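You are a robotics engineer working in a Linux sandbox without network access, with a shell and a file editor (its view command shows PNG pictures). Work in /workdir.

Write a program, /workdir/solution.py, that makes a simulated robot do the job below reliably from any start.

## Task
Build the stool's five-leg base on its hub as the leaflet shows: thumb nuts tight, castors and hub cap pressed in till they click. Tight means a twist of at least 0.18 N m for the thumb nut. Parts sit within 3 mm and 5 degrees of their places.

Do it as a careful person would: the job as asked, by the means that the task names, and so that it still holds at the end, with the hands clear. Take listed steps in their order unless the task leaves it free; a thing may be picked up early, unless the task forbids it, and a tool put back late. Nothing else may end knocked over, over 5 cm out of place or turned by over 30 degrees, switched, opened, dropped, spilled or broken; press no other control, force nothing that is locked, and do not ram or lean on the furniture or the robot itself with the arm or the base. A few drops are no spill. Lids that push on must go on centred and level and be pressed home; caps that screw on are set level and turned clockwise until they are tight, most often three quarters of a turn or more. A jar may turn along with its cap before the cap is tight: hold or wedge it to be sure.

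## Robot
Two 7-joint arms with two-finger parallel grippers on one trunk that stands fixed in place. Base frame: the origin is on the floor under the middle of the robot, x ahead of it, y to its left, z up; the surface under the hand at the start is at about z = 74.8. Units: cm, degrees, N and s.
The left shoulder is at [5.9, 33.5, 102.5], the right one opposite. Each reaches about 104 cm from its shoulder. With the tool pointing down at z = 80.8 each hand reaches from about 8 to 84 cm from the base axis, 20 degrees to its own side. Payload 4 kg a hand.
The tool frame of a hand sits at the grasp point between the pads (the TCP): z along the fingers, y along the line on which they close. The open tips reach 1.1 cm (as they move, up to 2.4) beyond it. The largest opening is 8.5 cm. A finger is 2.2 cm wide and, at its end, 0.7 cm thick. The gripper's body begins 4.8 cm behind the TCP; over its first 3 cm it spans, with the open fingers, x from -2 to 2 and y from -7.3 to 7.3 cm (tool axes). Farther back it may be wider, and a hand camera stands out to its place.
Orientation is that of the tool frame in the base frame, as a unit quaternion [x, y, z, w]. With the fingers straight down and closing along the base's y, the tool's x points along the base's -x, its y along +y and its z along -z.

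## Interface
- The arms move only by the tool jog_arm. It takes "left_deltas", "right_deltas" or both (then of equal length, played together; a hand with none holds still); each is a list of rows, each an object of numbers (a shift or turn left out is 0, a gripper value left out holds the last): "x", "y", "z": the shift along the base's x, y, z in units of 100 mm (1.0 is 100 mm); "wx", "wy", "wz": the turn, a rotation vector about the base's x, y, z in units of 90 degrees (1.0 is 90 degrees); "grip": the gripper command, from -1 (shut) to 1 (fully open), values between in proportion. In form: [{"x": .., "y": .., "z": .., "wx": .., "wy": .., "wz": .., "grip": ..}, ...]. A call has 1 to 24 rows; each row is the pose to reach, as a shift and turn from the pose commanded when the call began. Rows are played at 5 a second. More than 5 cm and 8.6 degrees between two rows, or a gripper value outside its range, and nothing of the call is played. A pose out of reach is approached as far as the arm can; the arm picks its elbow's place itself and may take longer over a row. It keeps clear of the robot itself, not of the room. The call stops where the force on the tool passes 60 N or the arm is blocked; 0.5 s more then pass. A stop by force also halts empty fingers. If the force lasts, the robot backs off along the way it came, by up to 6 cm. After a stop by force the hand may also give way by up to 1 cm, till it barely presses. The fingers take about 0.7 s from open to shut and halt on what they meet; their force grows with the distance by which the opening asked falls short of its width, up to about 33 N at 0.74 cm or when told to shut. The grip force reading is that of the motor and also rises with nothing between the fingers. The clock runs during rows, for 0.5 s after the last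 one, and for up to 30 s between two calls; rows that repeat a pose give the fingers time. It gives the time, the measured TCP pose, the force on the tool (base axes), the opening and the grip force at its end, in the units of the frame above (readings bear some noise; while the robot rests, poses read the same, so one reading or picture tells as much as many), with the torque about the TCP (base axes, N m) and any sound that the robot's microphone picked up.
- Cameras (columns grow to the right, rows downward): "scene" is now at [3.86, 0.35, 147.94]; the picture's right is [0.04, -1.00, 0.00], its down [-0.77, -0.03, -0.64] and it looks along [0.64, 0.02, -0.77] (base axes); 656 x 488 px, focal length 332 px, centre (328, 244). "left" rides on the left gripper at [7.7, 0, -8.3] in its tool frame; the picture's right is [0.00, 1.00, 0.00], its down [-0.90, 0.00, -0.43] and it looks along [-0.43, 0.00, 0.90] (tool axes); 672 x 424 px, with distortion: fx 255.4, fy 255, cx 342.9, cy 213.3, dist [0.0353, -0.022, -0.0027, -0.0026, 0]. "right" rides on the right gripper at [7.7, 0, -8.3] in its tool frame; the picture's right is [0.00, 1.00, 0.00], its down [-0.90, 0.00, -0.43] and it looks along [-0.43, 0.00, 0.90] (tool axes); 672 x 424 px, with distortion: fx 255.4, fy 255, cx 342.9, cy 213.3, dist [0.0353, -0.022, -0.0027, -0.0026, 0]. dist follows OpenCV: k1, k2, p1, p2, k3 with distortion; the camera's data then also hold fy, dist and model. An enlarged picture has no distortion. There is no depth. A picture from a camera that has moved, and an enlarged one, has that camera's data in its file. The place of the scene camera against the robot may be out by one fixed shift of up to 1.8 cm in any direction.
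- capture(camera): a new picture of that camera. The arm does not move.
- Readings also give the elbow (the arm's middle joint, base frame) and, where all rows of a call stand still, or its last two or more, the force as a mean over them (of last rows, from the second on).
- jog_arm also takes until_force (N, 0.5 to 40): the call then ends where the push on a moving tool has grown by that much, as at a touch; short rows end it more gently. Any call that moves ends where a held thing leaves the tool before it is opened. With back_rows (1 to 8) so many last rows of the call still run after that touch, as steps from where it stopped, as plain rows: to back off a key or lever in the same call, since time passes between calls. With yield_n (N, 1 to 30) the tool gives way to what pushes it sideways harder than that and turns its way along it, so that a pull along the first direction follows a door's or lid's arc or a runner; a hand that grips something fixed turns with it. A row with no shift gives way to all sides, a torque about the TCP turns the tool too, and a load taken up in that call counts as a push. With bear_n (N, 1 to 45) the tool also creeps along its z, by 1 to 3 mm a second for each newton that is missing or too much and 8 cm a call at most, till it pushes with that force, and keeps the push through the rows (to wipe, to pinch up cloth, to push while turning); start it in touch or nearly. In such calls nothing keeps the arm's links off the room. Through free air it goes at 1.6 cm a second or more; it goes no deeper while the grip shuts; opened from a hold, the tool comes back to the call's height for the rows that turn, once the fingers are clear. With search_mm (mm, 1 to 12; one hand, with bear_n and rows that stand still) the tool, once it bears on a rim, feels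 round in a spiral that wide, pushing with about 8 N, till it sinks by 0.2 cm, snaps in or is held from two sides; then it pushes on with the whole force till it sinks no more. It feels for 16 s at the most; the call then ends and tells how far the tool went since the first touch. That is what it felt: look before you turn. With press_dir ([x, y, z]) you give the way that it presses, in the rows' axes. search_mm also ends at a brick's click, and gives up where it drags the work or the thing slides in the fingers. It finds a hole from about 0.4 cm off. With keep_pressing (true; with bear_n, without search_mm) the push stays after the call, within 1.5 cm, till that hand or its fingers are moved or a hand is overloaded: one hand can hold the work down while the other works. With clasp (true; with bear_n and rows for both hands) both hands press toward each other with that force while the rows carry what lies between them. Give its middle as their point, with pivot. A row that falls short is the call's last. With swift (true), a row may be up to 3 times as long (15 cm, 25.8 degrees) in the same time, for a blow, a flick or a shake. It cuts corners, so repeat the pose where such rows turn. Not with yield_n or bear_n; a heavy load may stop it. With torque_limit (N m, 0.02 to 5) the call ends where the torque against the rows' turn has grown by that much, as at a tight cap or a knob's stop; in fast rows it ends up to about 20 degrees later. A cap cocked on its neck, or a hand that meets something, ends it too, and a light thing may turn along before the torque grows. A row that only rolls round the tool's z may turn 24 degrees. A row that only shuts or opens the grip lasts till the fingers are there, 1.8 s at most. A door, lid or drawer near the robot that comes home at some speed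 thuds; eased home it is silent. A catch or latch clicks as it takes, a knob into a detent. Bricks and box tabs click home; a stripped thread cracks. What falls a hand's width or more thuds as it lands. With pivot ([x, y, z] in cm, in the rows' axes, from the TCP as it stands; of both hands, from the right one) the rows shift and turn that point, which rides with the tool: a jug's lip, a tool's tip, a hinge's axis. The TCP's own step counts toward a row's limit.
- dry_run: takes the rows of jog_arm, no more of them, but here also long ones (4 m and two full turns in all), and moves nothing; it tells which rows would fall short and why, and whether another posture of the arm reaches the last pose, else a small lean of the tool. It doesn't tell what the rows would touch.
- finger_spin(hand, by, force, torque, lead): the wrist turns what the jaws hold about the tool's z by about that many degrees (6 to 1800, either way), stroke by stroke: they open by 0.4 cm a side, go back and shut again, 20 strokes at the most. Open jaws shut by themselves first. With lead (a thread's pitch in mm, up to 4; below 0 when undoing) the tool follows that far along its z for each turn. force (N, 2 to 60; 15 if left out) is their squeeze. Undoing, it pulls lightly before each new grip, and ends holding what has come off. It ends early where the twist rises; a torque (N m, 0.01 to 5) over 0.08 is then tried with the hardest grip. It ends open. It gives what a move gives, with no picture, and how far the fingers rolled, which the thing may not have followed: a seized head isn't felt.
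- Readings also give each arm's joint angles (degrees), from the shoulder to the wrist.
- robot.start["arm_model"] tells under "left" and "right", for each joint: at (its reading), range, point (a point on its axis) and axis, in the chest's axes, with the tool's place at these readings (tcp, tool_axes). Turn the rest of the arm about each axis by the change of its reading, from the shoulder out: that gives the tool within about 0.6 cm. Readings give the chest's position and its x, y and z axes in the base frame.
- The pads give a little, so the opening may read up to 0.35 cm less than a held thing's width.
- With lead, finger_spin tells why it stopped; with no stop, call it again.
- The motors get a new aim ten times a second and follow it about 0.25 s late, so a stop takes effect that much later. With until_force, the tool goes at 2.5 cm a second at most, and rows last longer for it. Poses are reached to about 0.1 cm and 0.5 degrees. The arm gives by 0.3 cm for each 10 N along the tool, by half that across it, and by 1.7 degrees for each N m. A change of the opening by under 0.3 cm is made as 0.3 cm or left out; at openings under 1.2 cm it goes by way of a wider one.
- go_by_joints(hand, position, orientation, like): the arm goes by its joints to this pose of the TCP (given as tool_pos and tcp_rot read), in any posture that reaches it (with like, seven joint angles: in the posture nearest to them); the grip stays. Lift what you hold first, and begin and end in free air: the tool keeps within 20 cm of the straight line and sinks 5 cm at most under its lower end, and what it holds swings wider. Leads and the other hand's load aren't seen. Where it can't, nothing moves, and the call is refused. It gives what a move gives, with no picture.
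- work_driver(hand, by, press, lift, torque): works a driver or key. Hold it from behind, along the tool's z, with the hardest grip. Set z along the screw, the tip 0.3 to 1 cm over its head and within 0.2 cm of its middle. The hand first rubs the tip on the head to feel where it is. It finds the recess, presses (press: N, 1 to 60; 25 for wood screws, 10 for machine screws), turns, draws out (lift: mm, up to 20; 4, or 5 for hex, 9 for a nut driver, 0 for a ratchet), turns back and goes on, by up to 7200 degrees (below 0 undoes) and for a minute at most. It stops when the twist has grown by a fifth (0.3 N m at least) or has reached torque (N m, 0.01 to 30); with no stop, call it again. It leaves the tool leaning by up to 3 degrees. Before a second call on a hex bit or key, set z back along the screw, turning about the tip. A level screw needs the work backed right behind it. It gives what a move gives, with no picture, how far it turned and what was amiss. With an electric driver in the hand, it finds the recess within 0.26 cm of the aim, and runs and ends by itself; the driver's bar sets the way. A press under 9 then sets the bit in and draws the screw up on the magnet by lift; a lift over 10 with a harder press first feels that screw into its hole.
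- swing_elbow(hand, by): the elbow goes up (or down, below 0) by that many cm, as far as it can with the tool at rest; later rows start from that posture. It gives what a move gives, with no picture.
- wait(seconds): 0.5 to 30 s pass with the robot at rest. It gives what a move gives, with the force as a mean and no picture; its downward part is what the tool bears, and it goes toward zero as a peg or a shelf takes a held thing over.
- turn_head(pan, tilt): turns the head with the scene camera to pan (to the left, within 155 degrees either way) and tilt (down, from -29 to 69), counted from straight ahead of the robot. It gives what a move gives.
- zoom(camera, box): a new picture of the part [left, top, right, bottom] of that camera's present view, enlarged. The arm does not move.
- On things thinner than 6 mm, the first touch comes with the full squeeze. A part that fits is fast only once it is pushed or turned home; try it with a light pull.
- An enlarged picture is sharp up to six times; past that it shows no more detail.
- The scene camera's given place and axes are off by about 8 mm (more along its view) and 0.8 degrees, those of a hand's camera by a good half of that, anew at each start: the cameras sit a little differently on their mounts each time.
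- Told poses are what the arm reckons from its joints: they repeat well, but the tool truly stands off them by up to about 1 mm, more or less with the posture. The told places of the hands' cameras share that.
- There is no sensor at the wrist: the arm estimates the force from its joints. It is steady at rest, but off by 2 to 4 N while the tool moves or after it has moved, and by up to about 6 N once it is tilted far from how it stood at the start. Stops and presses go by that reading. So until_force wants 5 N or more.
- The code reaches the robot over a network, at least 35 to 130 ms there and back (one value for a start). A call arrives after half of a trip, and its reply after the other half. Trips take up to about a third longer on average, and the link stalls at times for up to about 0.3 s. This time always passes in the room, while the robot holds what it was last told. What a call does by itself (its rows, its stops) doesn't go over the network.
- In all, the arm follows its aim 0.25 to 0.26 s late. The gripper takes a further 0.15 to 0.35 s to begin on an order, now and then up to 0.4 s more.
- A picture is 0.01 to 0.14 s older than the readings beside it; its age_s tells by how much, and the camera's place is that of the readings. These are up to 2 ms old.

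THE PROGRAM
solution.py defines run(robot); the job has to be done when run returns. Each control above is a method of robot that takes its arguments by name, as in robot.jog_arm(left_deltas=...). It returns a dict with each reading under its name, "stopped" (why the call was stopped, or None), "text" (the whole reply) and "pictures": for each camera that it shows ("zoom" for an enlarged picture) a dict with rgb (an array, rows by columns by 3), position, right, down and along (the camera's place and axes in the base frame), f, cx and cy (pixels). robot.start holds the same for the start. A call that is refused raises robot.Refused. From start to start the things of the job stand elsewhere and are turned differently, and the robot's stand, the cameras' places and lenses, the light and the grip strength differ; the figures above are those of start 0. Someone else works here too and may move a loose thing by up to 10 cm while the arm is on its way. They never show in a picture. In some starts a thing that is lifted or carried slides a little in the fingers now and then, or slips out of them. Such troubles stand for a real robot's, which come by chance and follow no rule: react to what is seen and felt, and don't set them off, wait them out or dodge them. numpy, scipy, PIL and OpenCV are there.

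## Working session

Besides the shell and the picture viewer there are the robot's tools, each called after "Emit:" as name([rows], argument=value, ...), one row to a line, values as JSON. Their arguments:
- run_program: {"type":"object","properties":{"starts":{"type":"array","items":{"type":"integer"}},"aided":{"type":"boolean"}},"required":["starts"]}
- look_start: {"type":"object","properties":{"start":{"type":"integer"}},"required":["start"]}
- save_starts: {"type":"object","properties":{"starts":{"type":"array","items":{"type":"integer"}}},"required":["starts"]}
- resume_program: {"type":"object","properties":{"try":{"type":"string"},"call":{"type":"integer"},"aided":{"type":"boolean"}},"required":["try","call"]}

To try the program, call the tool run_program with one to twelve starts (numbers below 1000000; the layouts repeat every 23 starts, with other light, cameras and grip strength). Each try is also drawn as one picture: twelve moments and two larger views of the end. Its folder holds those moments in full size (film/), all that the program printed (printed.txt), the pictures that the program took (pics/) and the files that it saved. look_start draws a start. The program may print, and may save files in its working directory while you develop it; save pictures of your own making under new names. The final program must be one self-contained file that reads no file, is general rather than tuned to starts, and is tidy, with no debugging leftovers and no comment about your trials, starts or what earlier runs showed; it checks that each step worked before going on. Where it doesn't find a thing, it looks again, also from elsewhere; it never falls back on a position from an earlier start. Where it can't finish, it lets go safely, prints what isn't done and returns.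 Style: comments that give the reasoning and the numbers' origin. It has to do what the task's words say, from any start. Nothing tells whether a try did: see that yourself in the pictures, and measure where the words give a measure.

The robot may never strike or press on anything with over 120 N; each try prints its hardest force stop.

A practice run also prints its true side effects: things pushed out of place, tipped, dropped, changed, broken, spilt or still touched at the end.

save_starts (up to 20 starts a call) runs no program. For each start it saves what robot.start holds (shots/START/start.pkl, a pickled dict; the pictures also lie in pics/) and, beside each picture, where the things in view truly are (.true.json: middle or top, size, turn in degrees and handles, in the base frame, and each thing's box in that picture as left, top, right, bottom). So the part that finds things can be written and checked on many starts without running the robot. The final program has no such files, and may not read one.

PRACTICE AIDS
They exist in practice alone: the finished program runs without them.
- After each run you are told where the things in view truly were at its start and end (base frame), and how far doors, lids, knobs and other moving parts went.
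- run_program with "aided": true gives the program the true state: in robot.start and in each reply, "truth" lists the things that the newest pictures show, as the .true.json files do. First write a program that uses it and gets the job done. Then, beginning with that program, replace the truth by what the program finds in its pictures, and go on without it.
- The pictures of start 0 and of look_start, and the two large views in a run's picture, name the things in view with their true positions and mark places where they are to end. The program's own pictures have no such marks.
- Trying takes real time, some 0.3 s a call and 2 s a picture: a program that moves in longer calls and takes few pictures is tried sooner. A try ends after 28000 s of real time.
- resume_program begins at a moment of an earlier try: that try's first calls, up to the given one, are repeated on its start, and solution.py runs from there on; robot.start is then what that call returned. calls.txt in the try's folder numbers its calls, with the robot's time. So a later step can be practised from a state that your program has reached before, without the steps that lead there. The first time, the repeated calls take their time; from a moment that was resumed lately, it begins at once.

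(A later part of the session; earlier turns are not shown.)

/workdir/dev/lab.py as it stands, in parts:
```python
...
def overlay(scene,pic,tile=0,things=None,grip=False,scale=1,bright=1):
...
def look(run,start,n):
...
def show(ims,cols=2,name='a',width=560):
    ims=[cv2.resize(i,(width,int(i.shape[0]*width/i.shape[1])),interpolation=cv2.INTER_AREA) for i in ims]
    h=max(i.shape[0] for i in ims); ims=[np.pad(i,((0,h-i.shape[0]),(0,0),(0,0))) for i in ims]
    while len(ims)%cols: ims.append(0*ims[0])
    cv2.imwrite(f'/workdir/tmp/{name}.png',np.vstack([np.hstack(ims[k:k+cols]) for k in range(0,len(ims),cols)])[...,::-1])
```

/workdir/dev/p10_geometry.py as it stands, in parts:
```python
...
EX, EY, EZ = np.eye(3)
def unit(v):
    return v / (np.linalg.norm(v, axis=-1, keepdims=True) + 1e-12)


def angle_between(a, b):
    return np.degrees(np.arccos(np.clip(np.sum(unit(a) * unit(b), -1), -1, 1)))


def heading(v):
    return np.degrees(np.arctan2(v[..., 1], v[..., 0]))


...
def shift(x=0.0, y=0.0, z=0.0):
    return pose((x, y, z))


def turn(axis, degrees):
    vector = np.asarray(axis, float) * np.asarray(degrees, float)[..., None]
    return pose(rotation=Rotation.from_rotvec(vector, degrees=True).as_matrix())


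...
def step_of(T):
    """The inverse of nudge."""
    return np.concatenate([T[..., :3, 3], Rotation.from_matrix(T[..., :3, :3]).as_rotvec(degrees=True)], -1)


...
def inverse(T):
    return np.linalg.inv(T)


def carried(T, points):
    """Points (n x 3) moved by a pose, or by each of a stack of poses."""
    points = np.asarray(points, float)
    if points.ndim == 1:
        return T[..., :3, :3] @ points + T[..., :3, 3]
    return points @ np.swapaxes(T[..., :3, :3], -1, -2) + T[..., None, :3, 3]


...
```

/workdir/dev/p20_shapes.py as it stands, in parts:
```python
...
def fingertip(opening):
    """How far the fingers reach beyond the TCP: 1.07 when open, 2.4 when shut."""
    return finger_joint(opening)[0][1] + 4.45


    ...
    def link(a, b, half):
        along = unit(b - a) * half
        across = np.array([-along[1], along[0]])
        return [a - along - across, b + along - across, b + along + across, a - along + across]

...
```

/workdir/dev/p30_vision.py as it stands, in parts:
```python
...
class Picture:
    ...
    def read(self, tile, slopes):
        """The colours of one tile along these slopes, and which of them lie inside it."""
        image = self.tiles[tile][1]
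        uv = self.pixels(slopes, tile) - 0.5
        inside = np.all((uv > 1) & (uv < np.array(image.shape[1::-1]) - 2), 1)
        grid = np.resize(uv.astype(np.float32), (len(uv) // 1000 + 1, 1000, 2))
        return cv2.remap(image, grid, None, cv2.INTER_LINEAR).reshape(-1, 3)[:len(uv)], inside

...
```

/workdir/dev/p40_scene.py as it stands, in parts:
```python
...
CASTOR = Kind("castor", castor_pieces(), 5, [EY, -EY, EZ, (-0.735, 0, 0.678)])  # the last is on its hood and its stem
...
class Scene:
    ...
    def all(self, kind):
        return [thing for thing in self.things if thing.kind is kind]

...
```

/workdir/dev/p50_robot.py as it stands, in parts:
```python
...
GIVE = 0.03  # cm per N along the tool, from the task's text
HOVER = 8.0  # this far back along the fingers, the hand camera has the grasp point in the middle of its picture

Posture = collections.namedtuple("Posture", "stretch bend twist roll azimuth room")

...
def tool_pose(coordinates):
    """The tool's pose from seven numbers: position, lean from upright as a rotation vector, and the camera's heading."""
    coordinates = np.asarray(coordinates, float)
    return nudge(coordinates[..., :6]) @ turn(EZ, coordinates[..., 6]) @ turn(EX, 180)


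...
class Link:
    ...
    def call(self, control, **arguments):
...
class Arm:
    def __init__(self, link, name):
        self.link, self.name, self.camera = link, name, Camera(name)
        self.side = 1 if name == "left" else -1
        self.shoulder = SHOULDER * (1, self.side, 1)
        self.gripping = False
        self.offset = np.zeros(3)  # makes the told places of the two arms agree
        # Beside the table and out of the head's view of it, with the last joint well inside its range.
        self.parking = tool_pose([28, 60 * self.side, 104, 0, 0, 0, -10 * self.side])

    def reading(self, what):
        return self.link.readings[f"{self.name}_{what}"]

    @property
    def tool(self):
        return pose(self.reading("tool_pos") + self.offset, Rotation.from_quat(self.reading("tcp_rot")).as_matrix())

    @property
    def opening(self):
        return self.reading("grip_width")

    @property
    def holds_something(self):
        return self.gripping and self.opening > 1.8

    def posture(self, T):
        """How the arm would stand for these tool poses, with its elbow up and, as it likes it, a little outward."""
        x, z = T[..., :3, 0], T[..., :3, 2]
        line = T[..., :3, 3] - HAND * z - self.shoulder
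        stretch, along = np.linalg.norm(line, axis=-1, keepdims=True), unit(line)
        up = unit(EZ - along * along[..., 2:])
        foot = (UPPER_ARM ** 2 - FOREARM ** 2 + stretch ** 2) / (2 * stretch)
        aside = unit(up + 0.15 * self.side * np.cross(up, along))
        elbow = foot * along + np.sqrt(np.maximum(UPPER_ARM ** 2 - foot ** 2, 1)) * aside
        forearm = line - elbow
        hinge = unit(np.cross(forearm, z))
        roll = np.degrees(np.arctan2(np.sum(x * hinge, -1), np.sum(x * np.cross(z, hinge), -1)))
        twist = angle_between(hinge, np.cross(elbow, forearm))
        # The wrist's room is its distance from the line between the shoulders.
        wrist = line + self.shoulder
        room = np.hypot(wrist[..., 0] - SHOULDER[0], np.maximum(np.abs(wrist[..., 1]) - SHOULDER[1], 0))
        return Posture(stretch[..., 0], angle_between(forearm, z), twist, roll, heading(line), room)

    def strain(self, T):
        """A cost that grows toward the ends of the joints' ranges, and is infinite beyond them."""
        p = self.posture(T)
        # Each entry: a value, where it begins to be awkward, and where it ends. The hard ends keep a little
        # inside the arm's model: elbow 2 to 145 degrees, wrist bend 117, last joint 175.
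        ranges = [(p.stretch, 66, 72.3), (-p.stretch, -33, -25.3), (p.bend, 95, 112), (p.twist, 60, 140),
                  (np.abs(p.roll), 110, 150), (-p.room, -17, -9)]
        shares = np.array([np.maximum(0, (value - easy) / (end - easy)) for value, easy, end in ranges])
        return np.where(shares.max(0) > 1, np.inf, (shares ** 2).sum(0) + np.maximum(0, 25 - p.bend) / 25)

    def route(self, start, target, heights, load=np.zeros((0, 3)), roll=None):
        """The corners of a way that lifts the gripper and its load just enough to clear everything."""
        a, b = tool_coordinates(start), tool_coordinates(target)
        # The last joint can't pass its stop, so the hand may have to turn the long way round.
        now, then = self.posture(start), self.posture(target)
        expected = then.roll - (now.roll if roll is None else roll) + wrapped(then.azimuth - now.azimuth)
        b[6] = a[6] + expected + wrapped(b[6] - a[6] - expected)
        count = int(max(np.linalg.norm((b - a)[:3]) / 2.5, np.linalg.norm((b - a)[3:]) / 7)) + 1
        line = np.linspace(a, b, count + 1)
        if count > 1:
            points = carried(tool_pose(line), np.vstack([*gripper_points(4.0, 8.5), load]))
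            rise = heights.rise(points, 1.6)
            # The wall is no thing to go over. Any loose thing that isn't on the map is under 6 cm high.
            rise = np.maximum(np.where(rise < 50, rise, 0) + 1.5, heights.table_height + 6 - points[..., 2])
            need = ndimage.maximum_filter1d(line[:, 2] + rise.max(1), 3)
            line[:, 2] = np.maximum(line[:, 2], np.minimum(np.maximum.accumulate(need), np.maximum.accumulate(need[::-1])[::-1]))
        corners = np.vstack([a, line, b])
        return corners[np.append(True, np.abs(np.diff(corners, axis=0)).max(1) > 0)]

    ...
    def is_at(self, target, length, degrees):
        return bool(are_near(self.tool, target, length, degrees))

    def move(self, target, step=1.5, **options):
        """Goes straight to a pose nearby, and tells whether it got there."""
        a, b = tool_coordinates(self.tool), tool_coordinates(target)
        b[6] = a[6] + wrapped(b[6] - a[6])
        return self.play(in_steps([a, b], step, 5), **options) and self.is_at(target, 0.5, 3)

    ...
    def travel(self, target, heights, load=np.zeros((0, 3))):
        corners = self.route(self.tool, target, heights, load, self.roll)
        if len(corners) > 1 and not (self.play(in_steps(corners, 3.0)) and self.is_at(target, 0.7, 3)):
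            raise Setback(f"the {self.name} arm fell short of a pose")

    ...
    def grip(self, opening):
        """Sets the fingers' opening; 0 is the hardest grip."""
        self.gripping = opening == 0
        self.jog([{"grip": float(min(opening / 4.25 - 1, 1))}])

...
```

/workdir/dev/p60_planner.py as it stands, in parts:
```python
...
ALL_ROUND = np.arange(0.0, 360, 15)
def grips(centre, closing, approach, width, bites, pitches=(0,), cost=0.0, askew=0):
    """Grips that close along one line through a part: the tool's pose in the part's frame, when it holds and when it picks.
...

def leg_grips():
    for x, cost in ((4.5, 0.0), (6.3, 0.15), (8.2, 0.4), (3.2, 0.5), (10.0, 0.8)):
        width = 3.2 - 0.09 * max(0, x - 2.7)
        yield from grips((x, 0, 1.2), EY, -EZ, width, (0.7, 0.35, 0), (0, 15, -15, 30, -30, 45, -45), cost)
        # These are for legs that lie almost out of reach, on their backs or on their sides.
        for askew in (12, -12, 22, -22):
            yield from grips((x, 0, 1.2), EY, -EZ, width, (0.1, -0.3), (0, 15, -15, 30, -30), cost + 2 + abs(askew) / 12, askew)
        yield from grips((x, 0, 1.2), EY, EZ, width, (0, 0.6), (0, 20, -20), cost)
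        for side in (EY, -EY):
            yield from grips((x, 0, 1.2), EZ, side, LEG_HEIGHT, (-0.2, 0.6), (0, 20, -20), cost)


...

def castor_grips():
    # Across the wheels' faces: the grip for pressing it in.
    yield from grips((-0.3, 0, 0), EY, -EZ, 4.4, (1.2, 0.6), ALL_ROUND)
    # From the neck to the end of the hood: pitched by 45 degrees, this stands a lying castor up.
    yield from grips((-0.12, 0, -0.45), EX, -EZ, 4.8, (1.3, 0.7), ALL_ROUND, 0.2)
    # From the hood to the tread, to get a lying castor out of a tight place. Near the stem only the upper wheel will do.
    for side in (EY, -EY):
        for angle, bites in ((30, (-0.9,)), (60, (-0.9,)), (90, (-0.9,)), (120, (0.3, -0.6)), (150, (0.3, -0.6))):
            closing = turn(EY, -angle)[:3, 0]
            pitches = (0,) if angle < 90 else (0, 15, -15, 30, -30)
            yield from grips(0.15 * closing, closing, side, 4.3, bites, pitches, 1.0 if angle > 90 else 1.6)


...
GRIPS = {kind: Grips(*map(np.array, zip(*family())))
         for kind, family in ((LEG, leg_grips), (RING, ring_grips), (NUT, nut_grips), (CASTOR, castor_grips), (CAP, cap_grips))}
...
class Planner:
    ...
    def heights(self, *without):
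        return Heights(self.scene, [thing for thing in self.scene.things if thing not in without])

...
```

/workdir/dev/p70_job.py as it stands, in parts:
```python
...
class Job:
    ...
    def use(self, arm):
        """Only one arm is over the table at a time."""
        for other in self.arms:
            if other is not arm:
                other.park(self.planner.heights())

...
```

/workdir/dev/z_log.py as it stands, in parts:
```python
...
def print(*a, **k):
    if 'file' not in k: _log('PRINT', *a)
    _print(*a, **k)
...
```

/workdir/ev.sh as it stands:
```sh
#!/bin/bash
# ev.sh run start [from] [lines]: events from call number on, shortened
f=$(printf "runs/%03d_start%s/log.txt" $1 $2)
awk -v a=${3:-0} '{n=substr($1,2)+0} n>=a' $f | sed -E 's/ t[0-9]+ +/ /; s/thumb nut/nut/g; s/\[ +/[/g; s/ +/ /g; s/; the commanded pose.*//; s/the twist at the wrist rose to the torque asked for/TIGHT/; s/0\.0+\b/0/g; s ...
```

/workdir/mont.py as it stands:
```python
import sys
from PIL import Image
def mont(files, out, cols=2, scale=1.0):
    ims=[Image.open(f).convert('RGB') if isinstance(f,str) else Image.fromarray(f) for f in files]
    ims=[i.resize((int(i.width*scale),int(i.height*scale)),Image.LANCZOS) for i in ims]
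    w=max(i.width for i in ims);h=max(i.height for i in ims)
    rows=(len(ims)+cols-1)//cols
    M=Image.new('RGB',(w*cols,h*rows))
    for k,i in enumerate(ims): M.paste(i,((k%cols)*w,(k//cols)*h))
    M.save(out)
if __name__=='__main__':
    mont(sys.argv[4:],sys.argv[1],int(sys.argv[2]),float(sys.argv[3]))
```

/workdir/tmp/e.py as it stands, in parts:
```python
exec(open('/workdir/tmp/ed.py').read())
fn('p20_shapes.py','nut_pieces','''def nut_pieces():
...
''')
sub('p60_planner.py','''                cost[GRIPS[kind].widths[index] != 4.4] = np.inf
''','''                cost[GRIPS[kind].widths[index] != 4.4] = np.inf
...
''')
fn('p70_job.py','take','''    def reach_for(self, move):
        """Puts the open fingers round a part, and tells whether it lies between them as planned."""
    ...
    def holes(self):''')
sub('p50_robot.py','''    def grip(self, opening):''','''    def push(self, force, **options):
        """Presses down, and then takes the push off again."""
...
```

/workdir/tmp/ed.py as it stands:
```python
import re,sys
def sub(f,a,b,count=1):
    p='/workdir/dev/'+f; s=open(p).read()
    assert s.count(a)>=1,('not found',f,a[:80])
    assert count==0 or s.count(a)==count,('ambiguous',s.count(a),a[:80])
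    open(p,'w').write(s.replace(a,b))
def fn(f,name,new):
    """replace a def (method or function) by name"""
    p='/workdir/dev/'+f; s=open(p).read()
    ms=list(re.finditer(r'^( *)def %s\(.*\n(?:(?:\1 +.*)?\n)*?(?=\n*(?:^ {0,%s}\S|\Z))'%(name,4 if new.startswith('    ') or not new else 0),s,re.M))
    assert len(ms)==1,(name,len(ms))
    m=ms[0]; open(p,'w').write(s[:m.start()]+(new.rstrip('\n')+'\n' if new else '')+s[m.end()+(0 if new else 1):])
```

View /workdir/tmp/a.png

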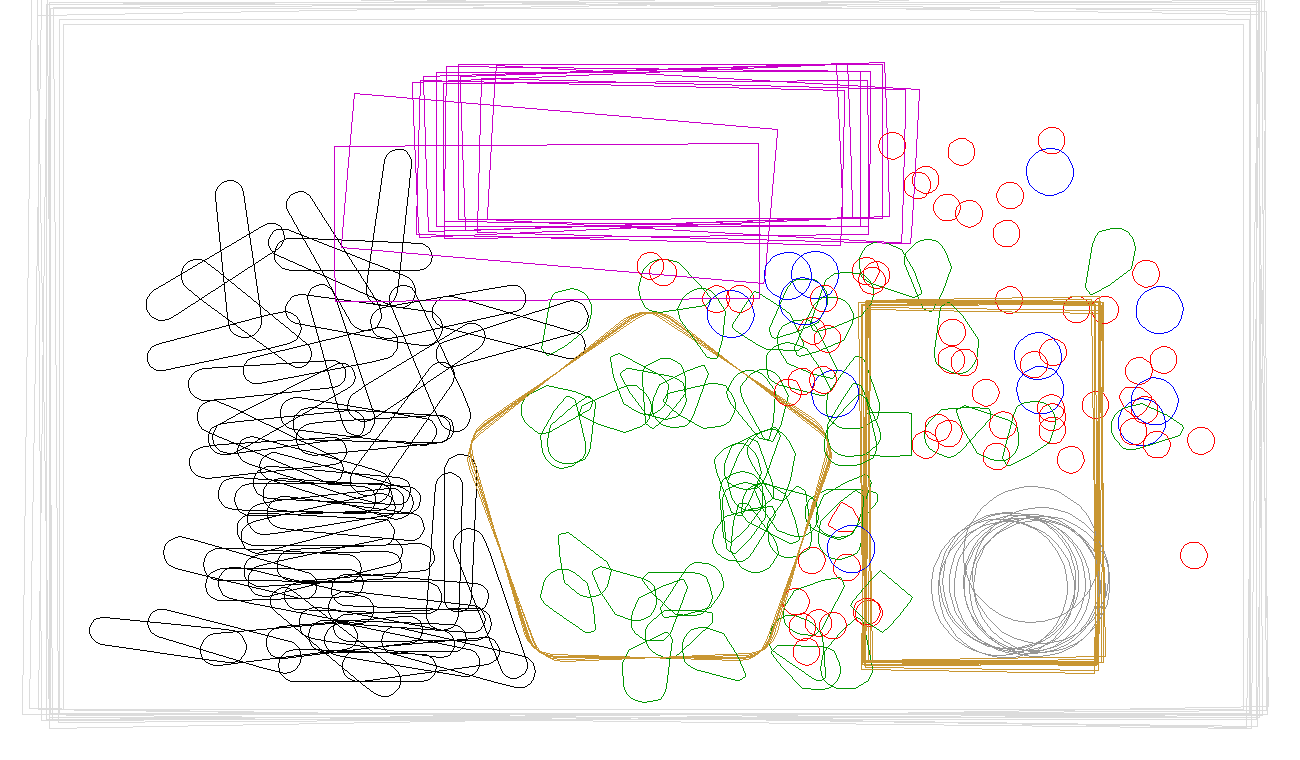

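```bash
cd /workdir && grep -H -B3 "take False" runs/01[34]_start*/log.txt | grep -E "w4.3" | cut -c1-60; grep -H "TRANSFER.*w4.3" runs/01[34]_start*/log.txt | cut -c6-140; f=$(grep -l "TRANSFER right castor\[62.2 -8.9" runs/01[34]_start*/log.txt); sed -n '243,266p' ${f/log.txt/calls.log} | grep -v -E "capture|zoom" | cut -c1-220
```

```text
runs/013_start2/log.txt-#198 t355 inspect right castor[ 48.4
runs/013_start2/log.txt-#203 t363 TRANSFER right castor[ 48.
runs/014_start10/log.txt-#241 t391 inspect right castor[58.6
runs/014_start10/log.txt-#248 t414 TRANSFER right castor[58.
runs/014_start5/log.txt-#235 t419 inspect right castor[62.2 
runs/014_start5/log.txt-#242 t432 TRANSFER right castor[62.2
runs/014_start5/log.txt-#252 t444 inspect right castor[62.2 
runs/014_start5/log.txt-#256 t446 TRANSFER right castor[62.5
013_start0/log.txt:#156 t285 TRANSFER left castor[56.5 11.7 77.4]/90 e0.74 -> free[66. 23. 76.] c6.4 w4.3+2.0 lean 0/0
013_start0/log.txt:#661 t1962 TRANSFER left castor[ 62.5 -10.1  76.2]/90 e0.85 -> free[69. 20. 76.] c6.3 w4.3+2.0 lean 15/15
013_start1/log.txt:#112 t213 TRANSFER right castor[59.6 -8.9 77.7]/90 e0.69 -> free[ 73. -38.  76.] c6.3 w4.3+2.0 lean 0/0
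013_start1/log.txt:#133 t250 TRANSFER right castor[ 46.3 -14.9  77.5]/90 e0.80 -> free[ 64. -55.  76.] c7.0 w4.3+2.0 lean 0/0
013_start1/log.txt:#156 t292 TRANSFER left castor[56.2  2.4 77.5]/90 e0.68 -> free[71. 20. 76.] c6.5 w4.3+2.0 lean 0/0
013_start1/log.txt:#177 t324 TRANSFER left castor[41.1 -3.3 77.5]/90 e0.83 -> free[56. 30. 76.] c7.2 w4.3+2.0 lean 0/0
013_start1/log.txt:#198 t355 TRANSFER left castor[69.8 -7.7 76.8]/98 e0.80 -> free[78. 30. 76.] c8.1 w4.3+2.0 lean 15/30
013_start2/log.txt:#134 t251 TRANSFER right castor[ 41.  -10.8  77.4]/90 e0.71 -> free[ 68. -38.  76.] c6.3 w4.3+2.0 lean 0/0
013_start2/log.txt:#156 t288 TRANSFER right castor[ 54.8 -20.8  76.8]/99 e0.68 -> free[ 59. -40.  77.] c6.8 w4.3+2.0 lean 17/0
013_start2/log.txt:#181 t330 TRANSFER right castor[55.8 -1.1 77.4]/90 e0.64 -> free[ 71. -48.  76.] c6.7 w4.3+2.0 lean 0/0
013_start2/log.txt:#203 t363 TRANSFER right castor[ 48.4 -12.   77.4]/90 e0.81 -> free[ 40. -50.  76.] c7.5 w4.3+2.0 lean 0/0
013_start3/log.txt:#150 t294 TRANSFER left castor[43.6 10.7 77.4]/90 e0.67 -> free[69. 20. 76.] c6.6 w4.3+2.0 lean 0/0
013_start5/log.txt:#170 t315 TRANSFER left castor[ 58.9 -20.1  76.2]/90 e0.78 -> free[75. 35. 76.] c7.1 w4.3+2.0 lean 15/15
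013_start5/log.txt:#194 t355 TRANSFER right castor[62.2 -8.9 77.4]/90 e0.71 -> free[ 46. -53.  76.] c7.3 w4.3+2.0 lean 0/0
013_start6/log.txt:#114 t228 TRANSFER right castor[ 43.2 -12.3  77.4]/90 e0.86 -> free[ 76. -40.  76.] c6.3 w4.3+2.0 lean 15/15
013_start6/log.txt:#136 t266 TRANSFER right castor[ 42.1 -20.2  76.2]/90 e0.74 -> free[ 68. -48.  76.] c6.9 w4.3+2.0 lean 0/0
013_start8/log.txt:#160 t306 TRANSFER left castor[41.2 -4.3 77.4]/90 e0.83 -> free[70. 40. 76.] c7.1 w4.3+2.0 lean 0/0
013_start8/log.txt:#162 t306 TRANSFER left castor[41.2 -4.3 77.4]/90 e0.83 -> free[51. 22. 76.] c7.4 w4.3+2.0 lean 0/0
013_start9/log.txt:#136 t255 TRANSFER left castor[66.2 -1.1 77.4]/90 e0.89 -> free[73. 12. 76.] c6.8 w4.3+2.0 lean 15/15
013_start9/log.txt:#158 t288 TRANSFER left castor[54.6 -9.  77.5]/90 e0.82 -> free[64. 25. 76.] c7.0 w4.3+2.0 lean 0/0
014_start1/log.txt:#115 t217 TRANSFER right castor[59.5 -8.8 77.4]/90 e0.65 -> free[ 73. -38.  76.] c6.3 w4.3+2.0 lean 0/0
014_start1/log.txt:#138 t256 TRANSFER right castor[ 46.3 -15.   77.4]/90 e0.81 -> free[ 64. -55.  76.] c7.0 w4.3+2.0 lean 0/0
014_start1/log.txt:#163 t298 TRANSFER left castor[56.1  2.5 77.4]/90 e0.71 -> free[71. 20. 76.] c6.5 w4.3+2.0 lean 0/0
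014_start1/log.txt:#186 t331 TRANSFER left castor[41.1 -3.3 77.4]/90 e0.82 -> free[56. 30. 76.] c7.2 w4.3+2.0 lean 0/0
014_start1/log.txt:#209 t363 TRANSFER left castor[69.7 -7.7 76.8]/98 e0.80 -> free[78. 30. 76.] c8.3 w4.3+2.0 lean 15/30
014_start10/log.txt:#183 t328 TRANSFER right castor[ 67.5 -21.   76.8]/97 e0.84 -> free[ 74. -50.  76.] c6.8 w4.3+2.0 lean 7/15
014_start10/log.txt:#209 t368 TRANSFER left castor[49.8  7.4 77.4]/90 e0.75 -> free[69. 25. 76.] c6.7 w4.3+2.0 lean 0/0
014_start10/log.txt:#248 t414 TRANSFER right castor[58.6 -9.2 77.4]/90 e0.81 -> free[ 83. -45.  76.] c8.4 w4.3+2.0 lean 30/30
014_start10/log.txt:#262 t434 TRANSFER right castor[58.7 -9.4 77.4]/90 e0.70 -> free[ 83. -45.  76.] c8.5 w4.3+2.0 lean 30/30
014_start10/log.txt:#264 t434 TRANSFER right castor[58.7 -9.4 77.4]/90 e0.70 -> free[ 83. -52.  76.] c8.7 w4.3+2.0 lean 30/30
014_start10/log.txt:#270 t434 TRANSFER right castor[58.7 -9.4 77.4]/90 e0.70 -> free[ 83. -45.  76.] c16.5 w4.3+2.0 lean 30/30
014_start10/log.txt:#272 t434 TRANSFER right castor[58.7 -9.4 77.4]/90 e0.70 -> free[ 83. -52.  76.] c16.7 w4.3+2.0 lean 30/30
014_start10/log.txt:#305 t475 TRANSFER right castor[58.7 -9.5 77.4]/90 e0.67 -> free[ 83. -43.  76.] c17.4 w4.3+2.0 lean 15/15
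014_start11/log.txt:#118 t238 TRANSFER right castor[44.4 -6.7 77.4]/90 e0.78 -> free[ 53. -53.  76.] c6.6 w4.3+2.0 lean 0/0
014_start11/log.txt:#143 t278 TRANSFER right castor[ 66.3 -20.9  76.8]/99 e0.87 -> free[ 83. -40.  76.] c7.7 w4.3+2.0 lean 20/30
014_start11/log.txt:#166 t311 TRANSFER right castor[77.3 -5.5 76.2]/90 e0.87 -> free[ 92. -34.  78.] c16.0 w4.3+1.3 lean 15/54
014_start3/log.txt:#155 t270 TRANSFER left castor[43.6 10.7 77.4]/90 e0.65 -> free[48. 47. 76.] c7.4 w4.3+2.0 lean 0/0
014_start4/log.txt:#91 t181 TRANSFER right castor[57.3 -0.9 77.4]/90 e0.66 -> free[ 56. -43.  76.] c7.1 w4.3+2.0 lean 0/0
014_start4/log.txt:#733 t2050 TRANSFER left castor[72.7 -7.3 76.2]/90 e0.83 -> free[73. 22. 76.] c7.3 w4.3+2.0 lean 30/30
014_start5/log.txt:#189 t354 TRANSFER left castor[50.7 -8.5 77.4]/90 e0.77 -> free[71. 40. 76.] c7.3 w4.3+2.0 lean 0/0
014_start5/log.txt:#191 t354 TRANSFER left castor[50.7 -8.5 77.4]/90 e0.77 -> free[71. 40. 76.] c7.4 w4.3+2.0 lean 0/0
014_start5/log.txt:#213 t389 TRANSFER left castor[50.6 -8.4 77.4]/90 e0.75 -> free[64. 45. 76.] c7.7 w4.3+2.0 lean 0/0
014_start5/log.txt:#215 t389 TRANSFER left castor[50.6 -8.4 77.4]/90 e0.75 -> free[70. 42. 76.] c7.8 w4.3+2.0 lean 0/0
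014_start5/log.txt:#242 t432 TRANSFER right castor[62.2 -8.9 77.4]/90 e0.85 -> free[ 80. -50.  76.] c7.7 w4.3+2.0 lean 30/30
014_start5/log.txt:#256 t446 TRANSFER right castor[62.5 -9.1 77.4]/90 e0.85 -> free[ 83. -35.  76.] c12.2 w4.3+2.0 lean 30/30
014_start5/log.txt:#272 t475 TRANSFER left castor[62.7 -9.1 77.4]/90 e0.86 -> free[78. 15. 76.] c8.3 w4.3+1.3 lean 15/15
014_start6/log.txt:#139 t257 TRANSFER right castor[ 42.  -20.2  76.2]/90 e0.68 -> free[ 76. -40.  76.] c7.0 w4.3+1.3 lean 15/15
014_start7/log.txt:#177 t305 TRANSFER right castor[ 75.5 -15.   77.1]/90 e0.81 -> free[ 82. -32.  76.] c6.7 w4.3+2.0 lean 15/15
014_start7/log.txt:#813 t2263 TRANSFER left castor[79.5 -4.  76.4]/75 e0.75 -> free[76. -3. 76.] c9.2 w4.3+2.0 lean 42/30
014_start8/log.txt:#168 t313 TRANSFER left castor[41.2 -4.3 77.4]/90 e0.83 -> free[70. 40. 76.] c7.1 w4.3+2.0 lean 0/0
014_start8/log.txt:#170 t313 TRANSFER left castor[41.2 -4.3 77.4]/90 e0.83 -> free[51. 22. 76.] c7.4 w4.3+2.0 lean 0/0
243 t435 jog_arm left 1  grip 0.0 p[47.3, 28.55, 77.01] F[-0.2, 0.1, 1.0] T[-0.22, 0.05, -0.09] w3.08 q[37, 46, 46, 113, -49, 43, -40]  
244 t436 jog_arm left 4  p[47.29, 28.5, 78.5] F[0.9, -0.2, -1.1] T[-0.06, 0.14, -0.06] w3.08 q[38, 45, 48, 113, -47, 45, -42]  
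245 t441 jog_arm left 20  p[52.1, 5.24, 85.41] F[0.5, -0.1, 0.0] T[-0.13, -0.03, 0.06] w3.08 q[44, 43, 23, 83, -18, 58, 19]  
248 t442 jog_arm left 1  p[52.19, 5.29, 84.68] F[0.8, 0.6, -1.7] T[0.16, -0.11, 0.01] w3.08 q[44, 43, 23, 84, -19, 57, 20]  
249 t443 jog_arm left 1  p[52.21, 5.18, 84.77] F[1.5, 0.5, -1.0] T[0.21, 0.07, -0.01] w3.08 q[44, 43, 23, 84, -18, 57, 20]  
250 t446 jog_arm left 14 {'until_force': 6} p[52.22, 5.21, 82.39] F[1.3, 0.2, -1.3] T[0.0, 0.07, 0.19] w3.08 q[44, 45, 22, 85, -19, 54, 20]  
251 t449 jog_arm left 13 {'until_force': 6} p[52.17, 5.27, 80.62] F[-0.5, -1.0, 1.1] T[-0.01, 0.01, 0.05] w3.08 q[43, 46, 21, 86, -20, 52, 20] stopped in row 13 (left hand): the force on the tool changed by as much as wa
252 t450 jog_arm left 1  grip 3.9 p[52.18, 5.27, 80.63] F[-0.1, -1.3, 0.7] T[0.01, 0.08, 0.04] w3.96 q[43, 46, 21, 86, -20, 52, 20]  
253 t453 jog_arm left 11  p[52.2, 5.28, 88.62] F[0.8, 0.7, 0.4] T[-0.07, 0.16, -0.18] w3.96 q[44, 40, 23, 81, -16, 62, 18]  
256 t453 dry_run left 12   {'every row is in reach': ''}
257 t455 jog_arm left 1  grip 5.0 p[52.16, 5.29, 88.64] F[1.0, 0.2, 0.3] T[-0.05, 0.18, -0.23] w5.04 q[44, 40, 23, 81, -16, 62, 18]  
258 t458 jog_arm left 12  p[61.81, 33.16, 84.91] F[0.9, 1.4, 0.0] T[-0.29, 0.05, 0.12] w5.04 q[4, 44, 7, 78, -6, 58, 99]  
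261 t458 dry_run left 11   {'every row is in reach': ''}
262 t460 jog_arm left 1  p[61.78, 33.08, 84.46] F[0.1, 1.4, 0.4] T[-0.23, 0.01, 0.24] w5.04 q[4, 44, 7, 79, -6, 57, 99]  
263 t465 jog_arm left 22 {'until_force': 8} p[61.78, 33.19, 76.88] F[0.2, 0.4, 1.4] T[-0.17, 0.12, 0.13] w5.04 q[3, 51, 6, 82, -6, 48, 99]  
264 t466 jog_arm left 1  p[61.78, 33.07, 76.96] F[0.4, -1.0, -0.7] T[0.08, -0.04, 0.11] w5.04 q[3, 50, 6, 82, -6, 47, 99]  
265 t467 jog_arm left 1  grip 0.0 p[61.85, 33.08, 76.96] F[3.4, -0.1, -0.5] T[-0.05, 0.31, 0.21] w3.04 q[3, 50, 6, 82, -6, 47, 99]  
266 t469 jog_arm left 4  p[61.83, 33.07, 78.51] F[1.9, 0.8, 0.1] T[-0.16, 0.1, 0.03] w3.04 q[3, 49, 6, 82, -6, 49, 99]  
```

```bash
cd /workdir && sed -n '243,266p' runs/014_start5/calls.log | grep -v -E "capture|zoom" | cut -c1-200; ./ev.sh 14 5 235 22;  cat > tmp/c2.py <<'E'
exec(open('/workdir/dev/lab.py').read())
ims=[]
for s,n in ((5,248),(5,252),(10,254),(10,259)):
    sc,pic,d=look(14,s,n)
    th=min(sc.all(CASTOR),key=lambda t:np.linalg.norm(t.centre-d['tool'][:3,3]))
    ims.append(overlay(sc,pic,1,[th],bright=1.5))
    print(step_of(inverse(th.pose)@d['tool']), (inverse(th.pose)@d['tool'])[:3,1:3].T)
show(ims,2,width=600)
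E
python tmp/c2.py
```

```text
243 t432 dry_run right 11   {'every row is in reach': ''}
244 t433 jog_arm right 1  p[61.55, -14.27, 86.59] F[1.2, -0.3, -0.2] T[0.05, 0.17, 0.24] w6.28 q[-18, 46, -38, 92, 1, 32, 60]  
245 t438 jog_arm right 22 {'until_force': 8} p[63.03, -10.77, 80.07] F[0.3, -1.2, 0.3] T[0.13, 0.11, 0.3] w6.28 q[-11, 54, -34, 90, 3, 25, 58]  
248 t440 jog_arm right 1  grip 0.0 p[63.12, -10.69, 80.35] F[-0.2, -0.1, 2.9] T[0.36, 0.3, 0.11] w4.68 q[-11, 53, -34, 90, 3, 26, 58]  
249 t442 jog_arm right 1  grip 6.3 p[63.1, -10.65, 80.38] F[1.1, -1.1, -1.2] T[0.34, 0.2, 0.17] w6.36 q[-11, 54, -34, 90, 3, 26, 58]  
250 t444 jog_arm right 6  p[61.45, -14.61, 86.63] F[0.9, 0.0, -2.5] T[0.05, -0.05, 0.01] w6.36 q[-18, 46, -38, 93, 2, 32, 60]  
251 t444 dry_run right 12   {'right hand would fall short': 'row 6 (row 6: joint 7 at its end (1 is at the shoulder); short by 0.1 cm and 9.0 degrees; another posture of the arm reaches the last pose)
252 t444 dry_run right 6   {'right hand would fall short': 'row 6 (row 6: joint 7 at its end (1 is at the shoulder); short by 0.1 cm and 9.0 degrees; another posture of the arm reaches the last pose)'
253 t444 dry_run right 11   {'every row is in reach': ''}
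254 t446 jog_arm right 1  p[61.52, -14.5, 86.98] F[0.4, -0.9, -2.6] T[0.3, -0.07, -0.05] w6.36 q[-18, 46, -38, 92, 2, 33, 60]  
257 t446 dry_run right 11   {'every row is in reach': ''}
258 t449 jog_arm right 4  p[63.03, -14.53, 86.5] F[0.1, -0.7, -0.9] T[0.16, 0.03, -0.05] w6.36 q[-19, 52, -42, 83, 4, 43, 68]  
259 t454 jog_arm right 22 {'until_force': 8} p[63.72, -10.66, 80.07] F[-0.3, -1.1, 0.8] T[0.05, -0.12, -0.08] w6.36 q[-13, 58, -39, 82, 6, 36, 67]  
260 t455 jog_arm right 1  p[63.68, -10.8, 80.02] F[-0.7, -0.2, 0.4] T[0.07, -0.09, -0.14] w6.36 q[-13, 58, -38, 83, 6, 35, 67]  
263 t456 jog_arm right 1  grip 0.0 p[63.69, -10.72, 80.19] F[-1.9, -0.6, 3.5] T[0.12, -0.07, -0.2] w4.72 q[-13, 58, -38, 83, 6, 36, 67]  
264 t458 jog_arm right 1  grip 6.3 p[63.69, -10.74, 79.98] F[-0.4, -0.1, 1.6] T[-0.07, -0.04, -0.1] w6.32 q[-13, 58, -38, 83, 6, 35, 67]  
265 t460 jog_arm right 6  p[62.91, -14.7, 87.04] F[0.0, -0.7, -0.5] T[0.21, 0.05, 0.04] w6.32 q[-19, 51, -42, 83, 4, 44, 68]  
266 t463 jog_arm right 12  p[45.49, -37.32, 95.48] F[1.5, 1.2, -0.3] T[-0.1, 0.18, 0.17] w6.32 q[-43, 22, -34, 103, -3, 58, 57]  
#235 inspect right castor[62.2 -8.9 77.4]/90 e0.40 -> free[80 -50 76.] c10.8 w4.3+2.0 lean 30/30
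#242 TRANSFER right castor[62.2 -8.9 77.4]/90 e0.85 -> free[80 -50 76.] c7.7 w4.3+2.0 lean 30/30
#247 between True e0.92 [0.02 0 0.14] 0.3 true[-0.1 -0.09 0.01]/90
#250 take False 6.36
#250 inspect right castor[62.2 -8.9 77.4]/90 e0.85 -> free[80 -50 76.] c9.6 w4.3+2.0 lean 30/30
#251 short row 6 (row 6: joint 7 at its end (1 is at the shoulder); short by 0.1 cm and 9.0 degrees; another posture of the arm reaches the last pose)
#252 short row 6 (row 6: joint 7 at its end (1 is at the shoulder); short by 0.1 cm and 9.0 degrees; another posture of the arm reaches the last pose)
#252 inspect right castor[62.2 -8.9 77.4]/90 e0.85 -> free[80 -50 76.] c11.7 w4.3+2.0 lean 30/30
#256 TRANSFER right castor[62.5 -9.1 77.4]/90 e0.85 -> free[83. -35. 76.] c12.2 w4.3+2.0 lean 30/30
#262 between True e0.90 [0.07 -0.05 0.12] 0.4 true[-0.05 -0.11 0.01]/90
#265 take False 6.32
#265 inspect left castor[62.5 -9.1 77.4]/90 e0.85 -> free[75. 35. 76.] c12.6 w4.3+0.8 lean 15/15
#272 TRANSFER left castor[62.7 -9.1 77.4]/90 e0.86 -> free[78. 15. 76.] c8.3 w4.3+1.3 lean 15/15
#279 between True e0.85 [0.02 -0.05 0.15] 0.5 true[-0.01 -0.12 0.01]/90
#285 in hand [-0.01 -0.31 0.14 -3.85 -2.11 -3.64] goal [0 0 0.] true[0.06 0.23 -0.02]/90
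#288 lower True [-0.02 0.12 0.03 -0.05 -0.17 0.34] F [0.2, -1.5, 1.4]
#292 inspect left leg[67.6 27.4 75.2]/0 e0.43 -> hub[62. 4. 78.] c0.2 w3.0+2.0 lean 0/0
#297 TRANSFER left leg[67.6 27.4 75.2]/0 e0.93 -> hub[62. 4. 78.] c-1.3 w3.0+2.0 lean 0/0
#304 between True e0.93 [0 -0.08 0.09] 0.4 true[-0.04 -0.12 -0.04]/0
#310 in hand [0 0.02 -0.02 0.13 0.51 0.33] goal [0.01 0.01 -0.01] true[-0.05 0.01 -0.14]/0
#314 lower True [0.08 -0.07 0.06 0.02 -0.28 0.13] F [0.1, -0.5, 4.8]
#318 sits True e0.84 [0.09 0.07 0.1 ] 0.4 true[0.04 0.1 -0.03]/0
[-1.55  2.73  0.16 87.7  23.26 23.48] [[-0.    0.    1.  ]
 [ 0.5  -0.87  0.  ]]
[-5.57  9.64  0.17 87.7  23.52 23.24] [[ 0.    0.    1.  ]
 [ 0.5  -0.87  0.  ]]
[-1.55  2.67  0.14 87.73 23.21 23.69] [[-0.01 -0.    1.  ]
 [ 0.5  -0.87  0.  ]]
[  -5.59    9.63    0.06  -29.76  110.63 -110.29] [[-0.    0.   -1.  ]
 [ 0.5  -0.87 -0.  ]]
```

View /workdir/tmp/a.png

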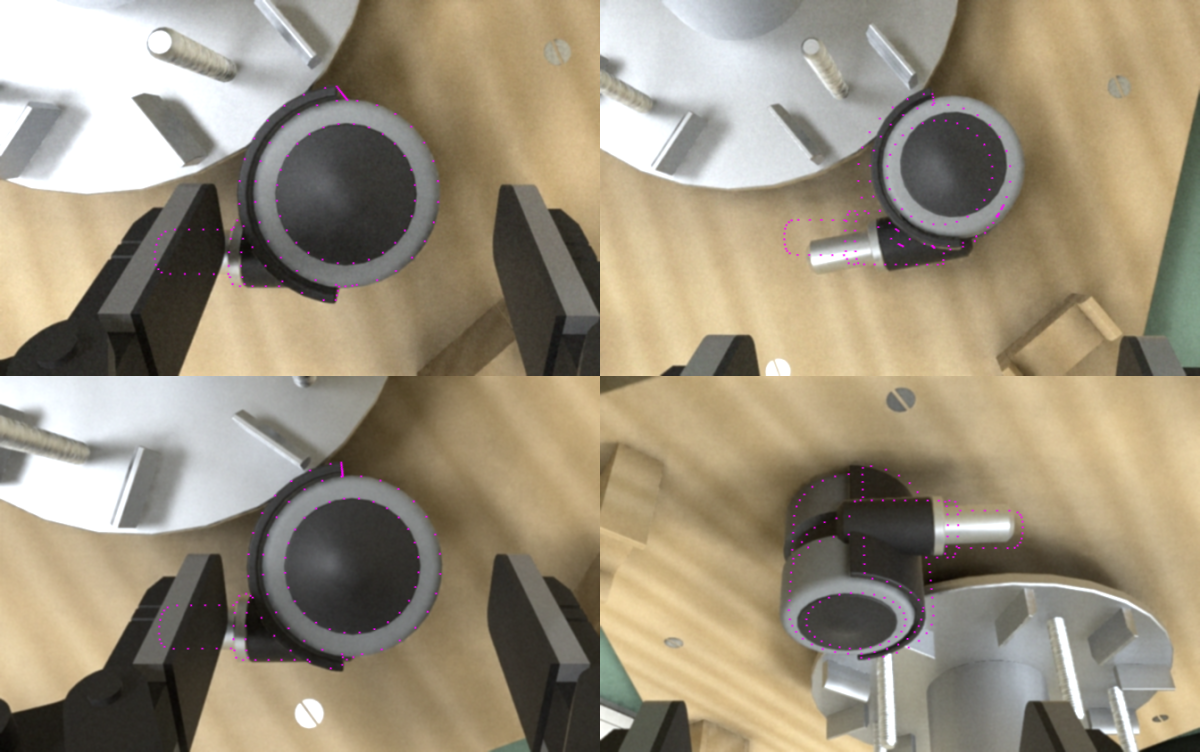

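```bash
cd /workdir && nproc && free -g | head -2 && cp -r dev tmp/dev_014 && python - <<'E'
exec(open('tmp/ed.py').read())
# --- arms: parking away from the shoulder singularity, routes round it
sub('p50_robot.py','"stretch bend twist roll azimuth room")','"stretch bend twist roll azimuth room reach slant")')
sub('p50_robot.py','''        # Beside the table and out of the head's view of it, with the last joint well inside its range.
        self.parking = tool_pose([28, 60 * self.side, 104, 0, 0, 0, -10 * self.side])
''','''        self.parking = tool_pose(PARKING * (1, self.side, 1, 1, 1, 1, self.side))
''')
sub('p50_robot.py','''HOVER = 8.0''','''# Beside the table and out of the head's view of it; the joint angles follow from the arm's model, with the elbow up.
PARKING, PARKED_JOINTS = np.array([30, 73, 99, 0, 0, 0, -10.0]), [-59, 24, 0, 87, 0, 69, 69]
HOVER = 8.0''')
sub('p50_robot.py','''        return Posture(stretch[..., 0], angle_between(forearm, z), twist, roll, heading(line), room)
''','''        # The upper arm's slant is counted from upright, toward the wrist.
        level = line * (1, 1, 0)
        slant = 90 - angle_between(elbow, level)
        return Posture(stretch[..., 0], angle_between(forearm, z), twist, roll, heading(line), room, level, slant)
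''')
sub('p50_robot.py','''        # inside the arm's model: elbow 2 to 145 degrees, wrist bend 117, last joint 175.
''','''        # inside the arm's model: elbow 2 to 145 degrees, wrist bend 117, last joint 175. With the upper arm
        # upright the first and third joints are in line, and wind up against each other.
''')
sub('p50_robot.py','(np.abs(p.roll), 110, 150), (-p.room, -17, -9)]','(np.abs(p.roll), 110, 150), (-p.room, -17, -9), (-p.slant, -18, -4)]')
sub('p50_robot.py','''        if count > 1:
            points =''','''        if count > 1:
            # The wrist goes round the shoulder, not over it; 42 cm out the upper arm slants by about 20 degrees.
            reach = self.posture(tool_pose(line)).reach
            radius = np.linalg.norm(reach, axis=1)
            line[:, :3] += unit(reach) * np.maximum(0, np.linspace(*np.minimum(radius[[0, -1]], 42), count + 1) - radius)[:, None]
            points =''')
fn('p50_robot.py','park','''    @property
    def is_wound_up(self):
        """Whether the shoulder has flipped over or the elbow has drifted far aside, which the planner doesn't count on."""
        first, second, third = self.reading("joint angles")[:3]
        return abs(first) > 125 or second < 0 or abs(third) > 90

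    def park(self, heights):
        if self.is_at(self.parking, 1, 5) and not self.is_wound_up:
            return
        try:
            self.travel(self.parking, heights)
        except Setback:
            self.move(shift(z=max(0, heights.table_height + 30 - self.tool[2, 3])) @ self.tool)
        if self.is_wound_up or not self.is_at(self.parking, 1, 5):
            self.link.call("go_by_joints", hand=self.name, position=(self.parking[:3, 3] - self.offset).tolist(),
                           orientation=Rotation.from_matrix(self.parking[:3, :3]).as_quat().tolist(), like=PARKED_JOINTS)
        elif abs(self.reading("joint angles")[4]) > 8:
            # The elbow drifts outward as the arm works, and the planner counts on it being up.
            self.link.call("swing_elbow", hand=self.name, by=15)
''')
sub('p70_job.py','''        """Only one arm is over the table at a time."""
        for other in self.arms:
            if other is not arm:
''','''        """Only one arm is over the table at a time, and it starts afresh if it has wound itself up."""
        for other in self.arms:
            if other is not arm or other.is_wound_up:
''')
# --- castor grips: filtered against the castor's own shape
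fn('p60_planner.py','castor_grips','''def castor_grips():
    # Across the wheels' faces: the grip for pressing it in.
    yield from grips((-0.3, 0, 0), EY, -EZ, 4.4, (1.2, 0.6), ALL_ROUND)
    # From the neck to the end of the hood: pitched by 45 degrees, this stands a lying castor up.
    yield from grips((-0.12, 0, -0.45), EX, -EZ, 4.8, (1.3, 0.7), ALL_ROUND, 0.2)
    # From the hood to the tread, to get a lying castor out of a tight place. Near the stem only the upper wheel will do.
    for side, angle in itertools.product((EY, -EY), range(30, 151, 15)):
        closing = turn(EY, -angle)[:3, 0]
        options = grips(0.15 * closing - 1.3 * side, closing, side, 4.3, (1.6, 0.7, 0.35, 0), (0, 15, -15, 30, -30), 1.0)
        yield from (grip for grip in options if is_clear_of(CASTOR, grip[0], 4.3))
''')
sub('p60_planner.py','''def leg_grips():''','''def is_clear_of(kind, hold, width):
    """Whether nothing of a part but what they grip is in the fingers' way, with 0.15 cm to spare."""
    x, y, z = carried(inverse(hold), kind.shape.edge_points).T
    return np.abs(y[(np.abs(x) < 1.25) & (z < fingertip(width) + 0.15)]).max() < width / 2 + 0.1


def leg_grips():''')
E
python - <<'E'
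exec(open('/workdir/dev/lab.py').read())
G=GRIPS[CASTOR]
for w in np.unique(G.widths):
    i=np.flatnonzero(G.widths==w); print(w,len(i),sum(is_clear_of(CASTOR,G.holds[k],w) for k in i))
for angle in range(30,151,15):
    closing = turn(EY, -angle)[:3, 0]; side=EY
    print(angle,[(b,[p for p in (0,15,-15,30,-30) if is_clear_of(CASTOR,next(grips(0.15*closing-1.3*side,closing,side,4.3,(b,),(p,)))[0],4.3)]) for b in (1.6,.7,.35,0)])
for b in (1.3,.7): print(b,[int(p) for p in ALL_ROUND if is_clear_of(CASTOR,next(grips((-0.12, 0, -0.45), EX, -EZ, 4.8,(b,),(p,)))[0],4.8)])
E
```

```text
2
               total        used        free      shared  buff/cache   available
Mem:               3           0           3           0           0           3
4.4 96 96
4.8 96 96
30 [(1.6, []), (0.7, []), (0.35, []), (0, [])]
45 [(1.6, []), (0.7, []), (0.35, []), (0, [])]
60 [(1.6, []), (0.7, []), (0.35, []), (0, [])]
75 [(1.6, []), (0.7, []), (0.35, []), (0, [])]
90 [(1.6, []), (0.7, []), (0.35, []), (0, [])]
105 [(1.6, []), (0.7, []), (0.35, []), (0, [])]
120 [(1.6, []), (0.7, []), (0.35, []), (0, [])]
135 [(1.6, []), (0.7, []), (0.35, []), (0, [])]
150 [(1.6, []), (0.7, []), (0.35, []), (0, [])]
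1.3 [0, 15, 30, 45, 60, 75, 90, 105, 120, 135, 150, 165, 180, 195, 210, 225, 240, 255, 270, 285, 300, 315, 330, 345]
0.7 [0, 15, 30, 45, 60, 75, 90, 105, 120, 135, 150, 165, 180, 195, 210, 225, 240, 255, 270, 285, 300, 315, 330, 345]
```

```bash
cd /workdir && python - <<'E'
exec(open('tmp/ed.py').read())
sub('p60_planner.py','grips(0.15 * closing - 1.3 * side','grips(-0.15 * closing - 1.3 * side')
exec(open('/workdir/dev/lab.py').read())
G=GRIPS[CASTOR]
for w in np.unique(G.widths):
    i=np.flatnonzero(G.widths==w); print(w,len(i),sum(is_clear_of(CASTOR,G.holds[k],w) for k in i))
for angle in range(15,166,15):
    closing = turn(EY, -angle)[:3, 0]; side=EY
    print(angle,[(b,[p for p in (0,15,-15,30,-30) if is_clear_of(CASTOR,next(grips(-0.15*closing-1.3*side,closing,side,4.3,(b,),(p,)))[0],4.3)]) for b in (1.6,.7,.35,0)])
E
```

```text
4.3 440 440
4.4 96 96
4.8 96 96
15 [(1.6, []), (0.7, []), (0.35, []), (0, [])]
30 [(1.6, []), (0.7, []), (0.35, [-15, -30]), (0, [0, 15, -15, -30])]
45 [(1.6, []), (0.7, []), (0.35, []), (0, [0, 15, -15, -30])]
60 [(1.6, []), (0.7, []), (0.35, []), (0, [0, 15, -15, 30])]
75 [(1.6, []), (0.7, []), (0.35, [15, 30]), (0, [0, 15, -15, 30])]
90 [(1.6, [-30]), (0.7, [15, 30, -30]), (0.35, [0, 15, -15, 30, -30]), (0, [0, 15, -15, 30, -30])]
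105 [(1.6, [0, 15, -15, -30]), (0.7, [0, 15, -15, 30, -30]), (0.35, [0, 15, -15, 30, -30]), (0, [0, 15, -15, 30, -30])]
120 [(1.6, [0, 15, -15, 30, -30]), (0.7, [0, 15, -15, 30, -30]), (0.35, [0, 15, -15, 30, -30]), (0, [0, 15, -15, 30, -30])]
135 [(1.6, [0, 15, -15, 30, -30]), (0.7, [0, 15, -15, 30, -30]), (0.35, [0, 15, -15, 30, -30]), (0, [0, 15, -15, 30, -30])]
150 [(1.6, [-15, -30]), (0.7, [0, 15, -15, 30, -30]), (0.35, [0, 15, -15, 30, -30]), (0, [0, 15, -15, 30, -30])]
165 [(1.6, []), (0.7, []), (0.35, []), (0, [])]
```

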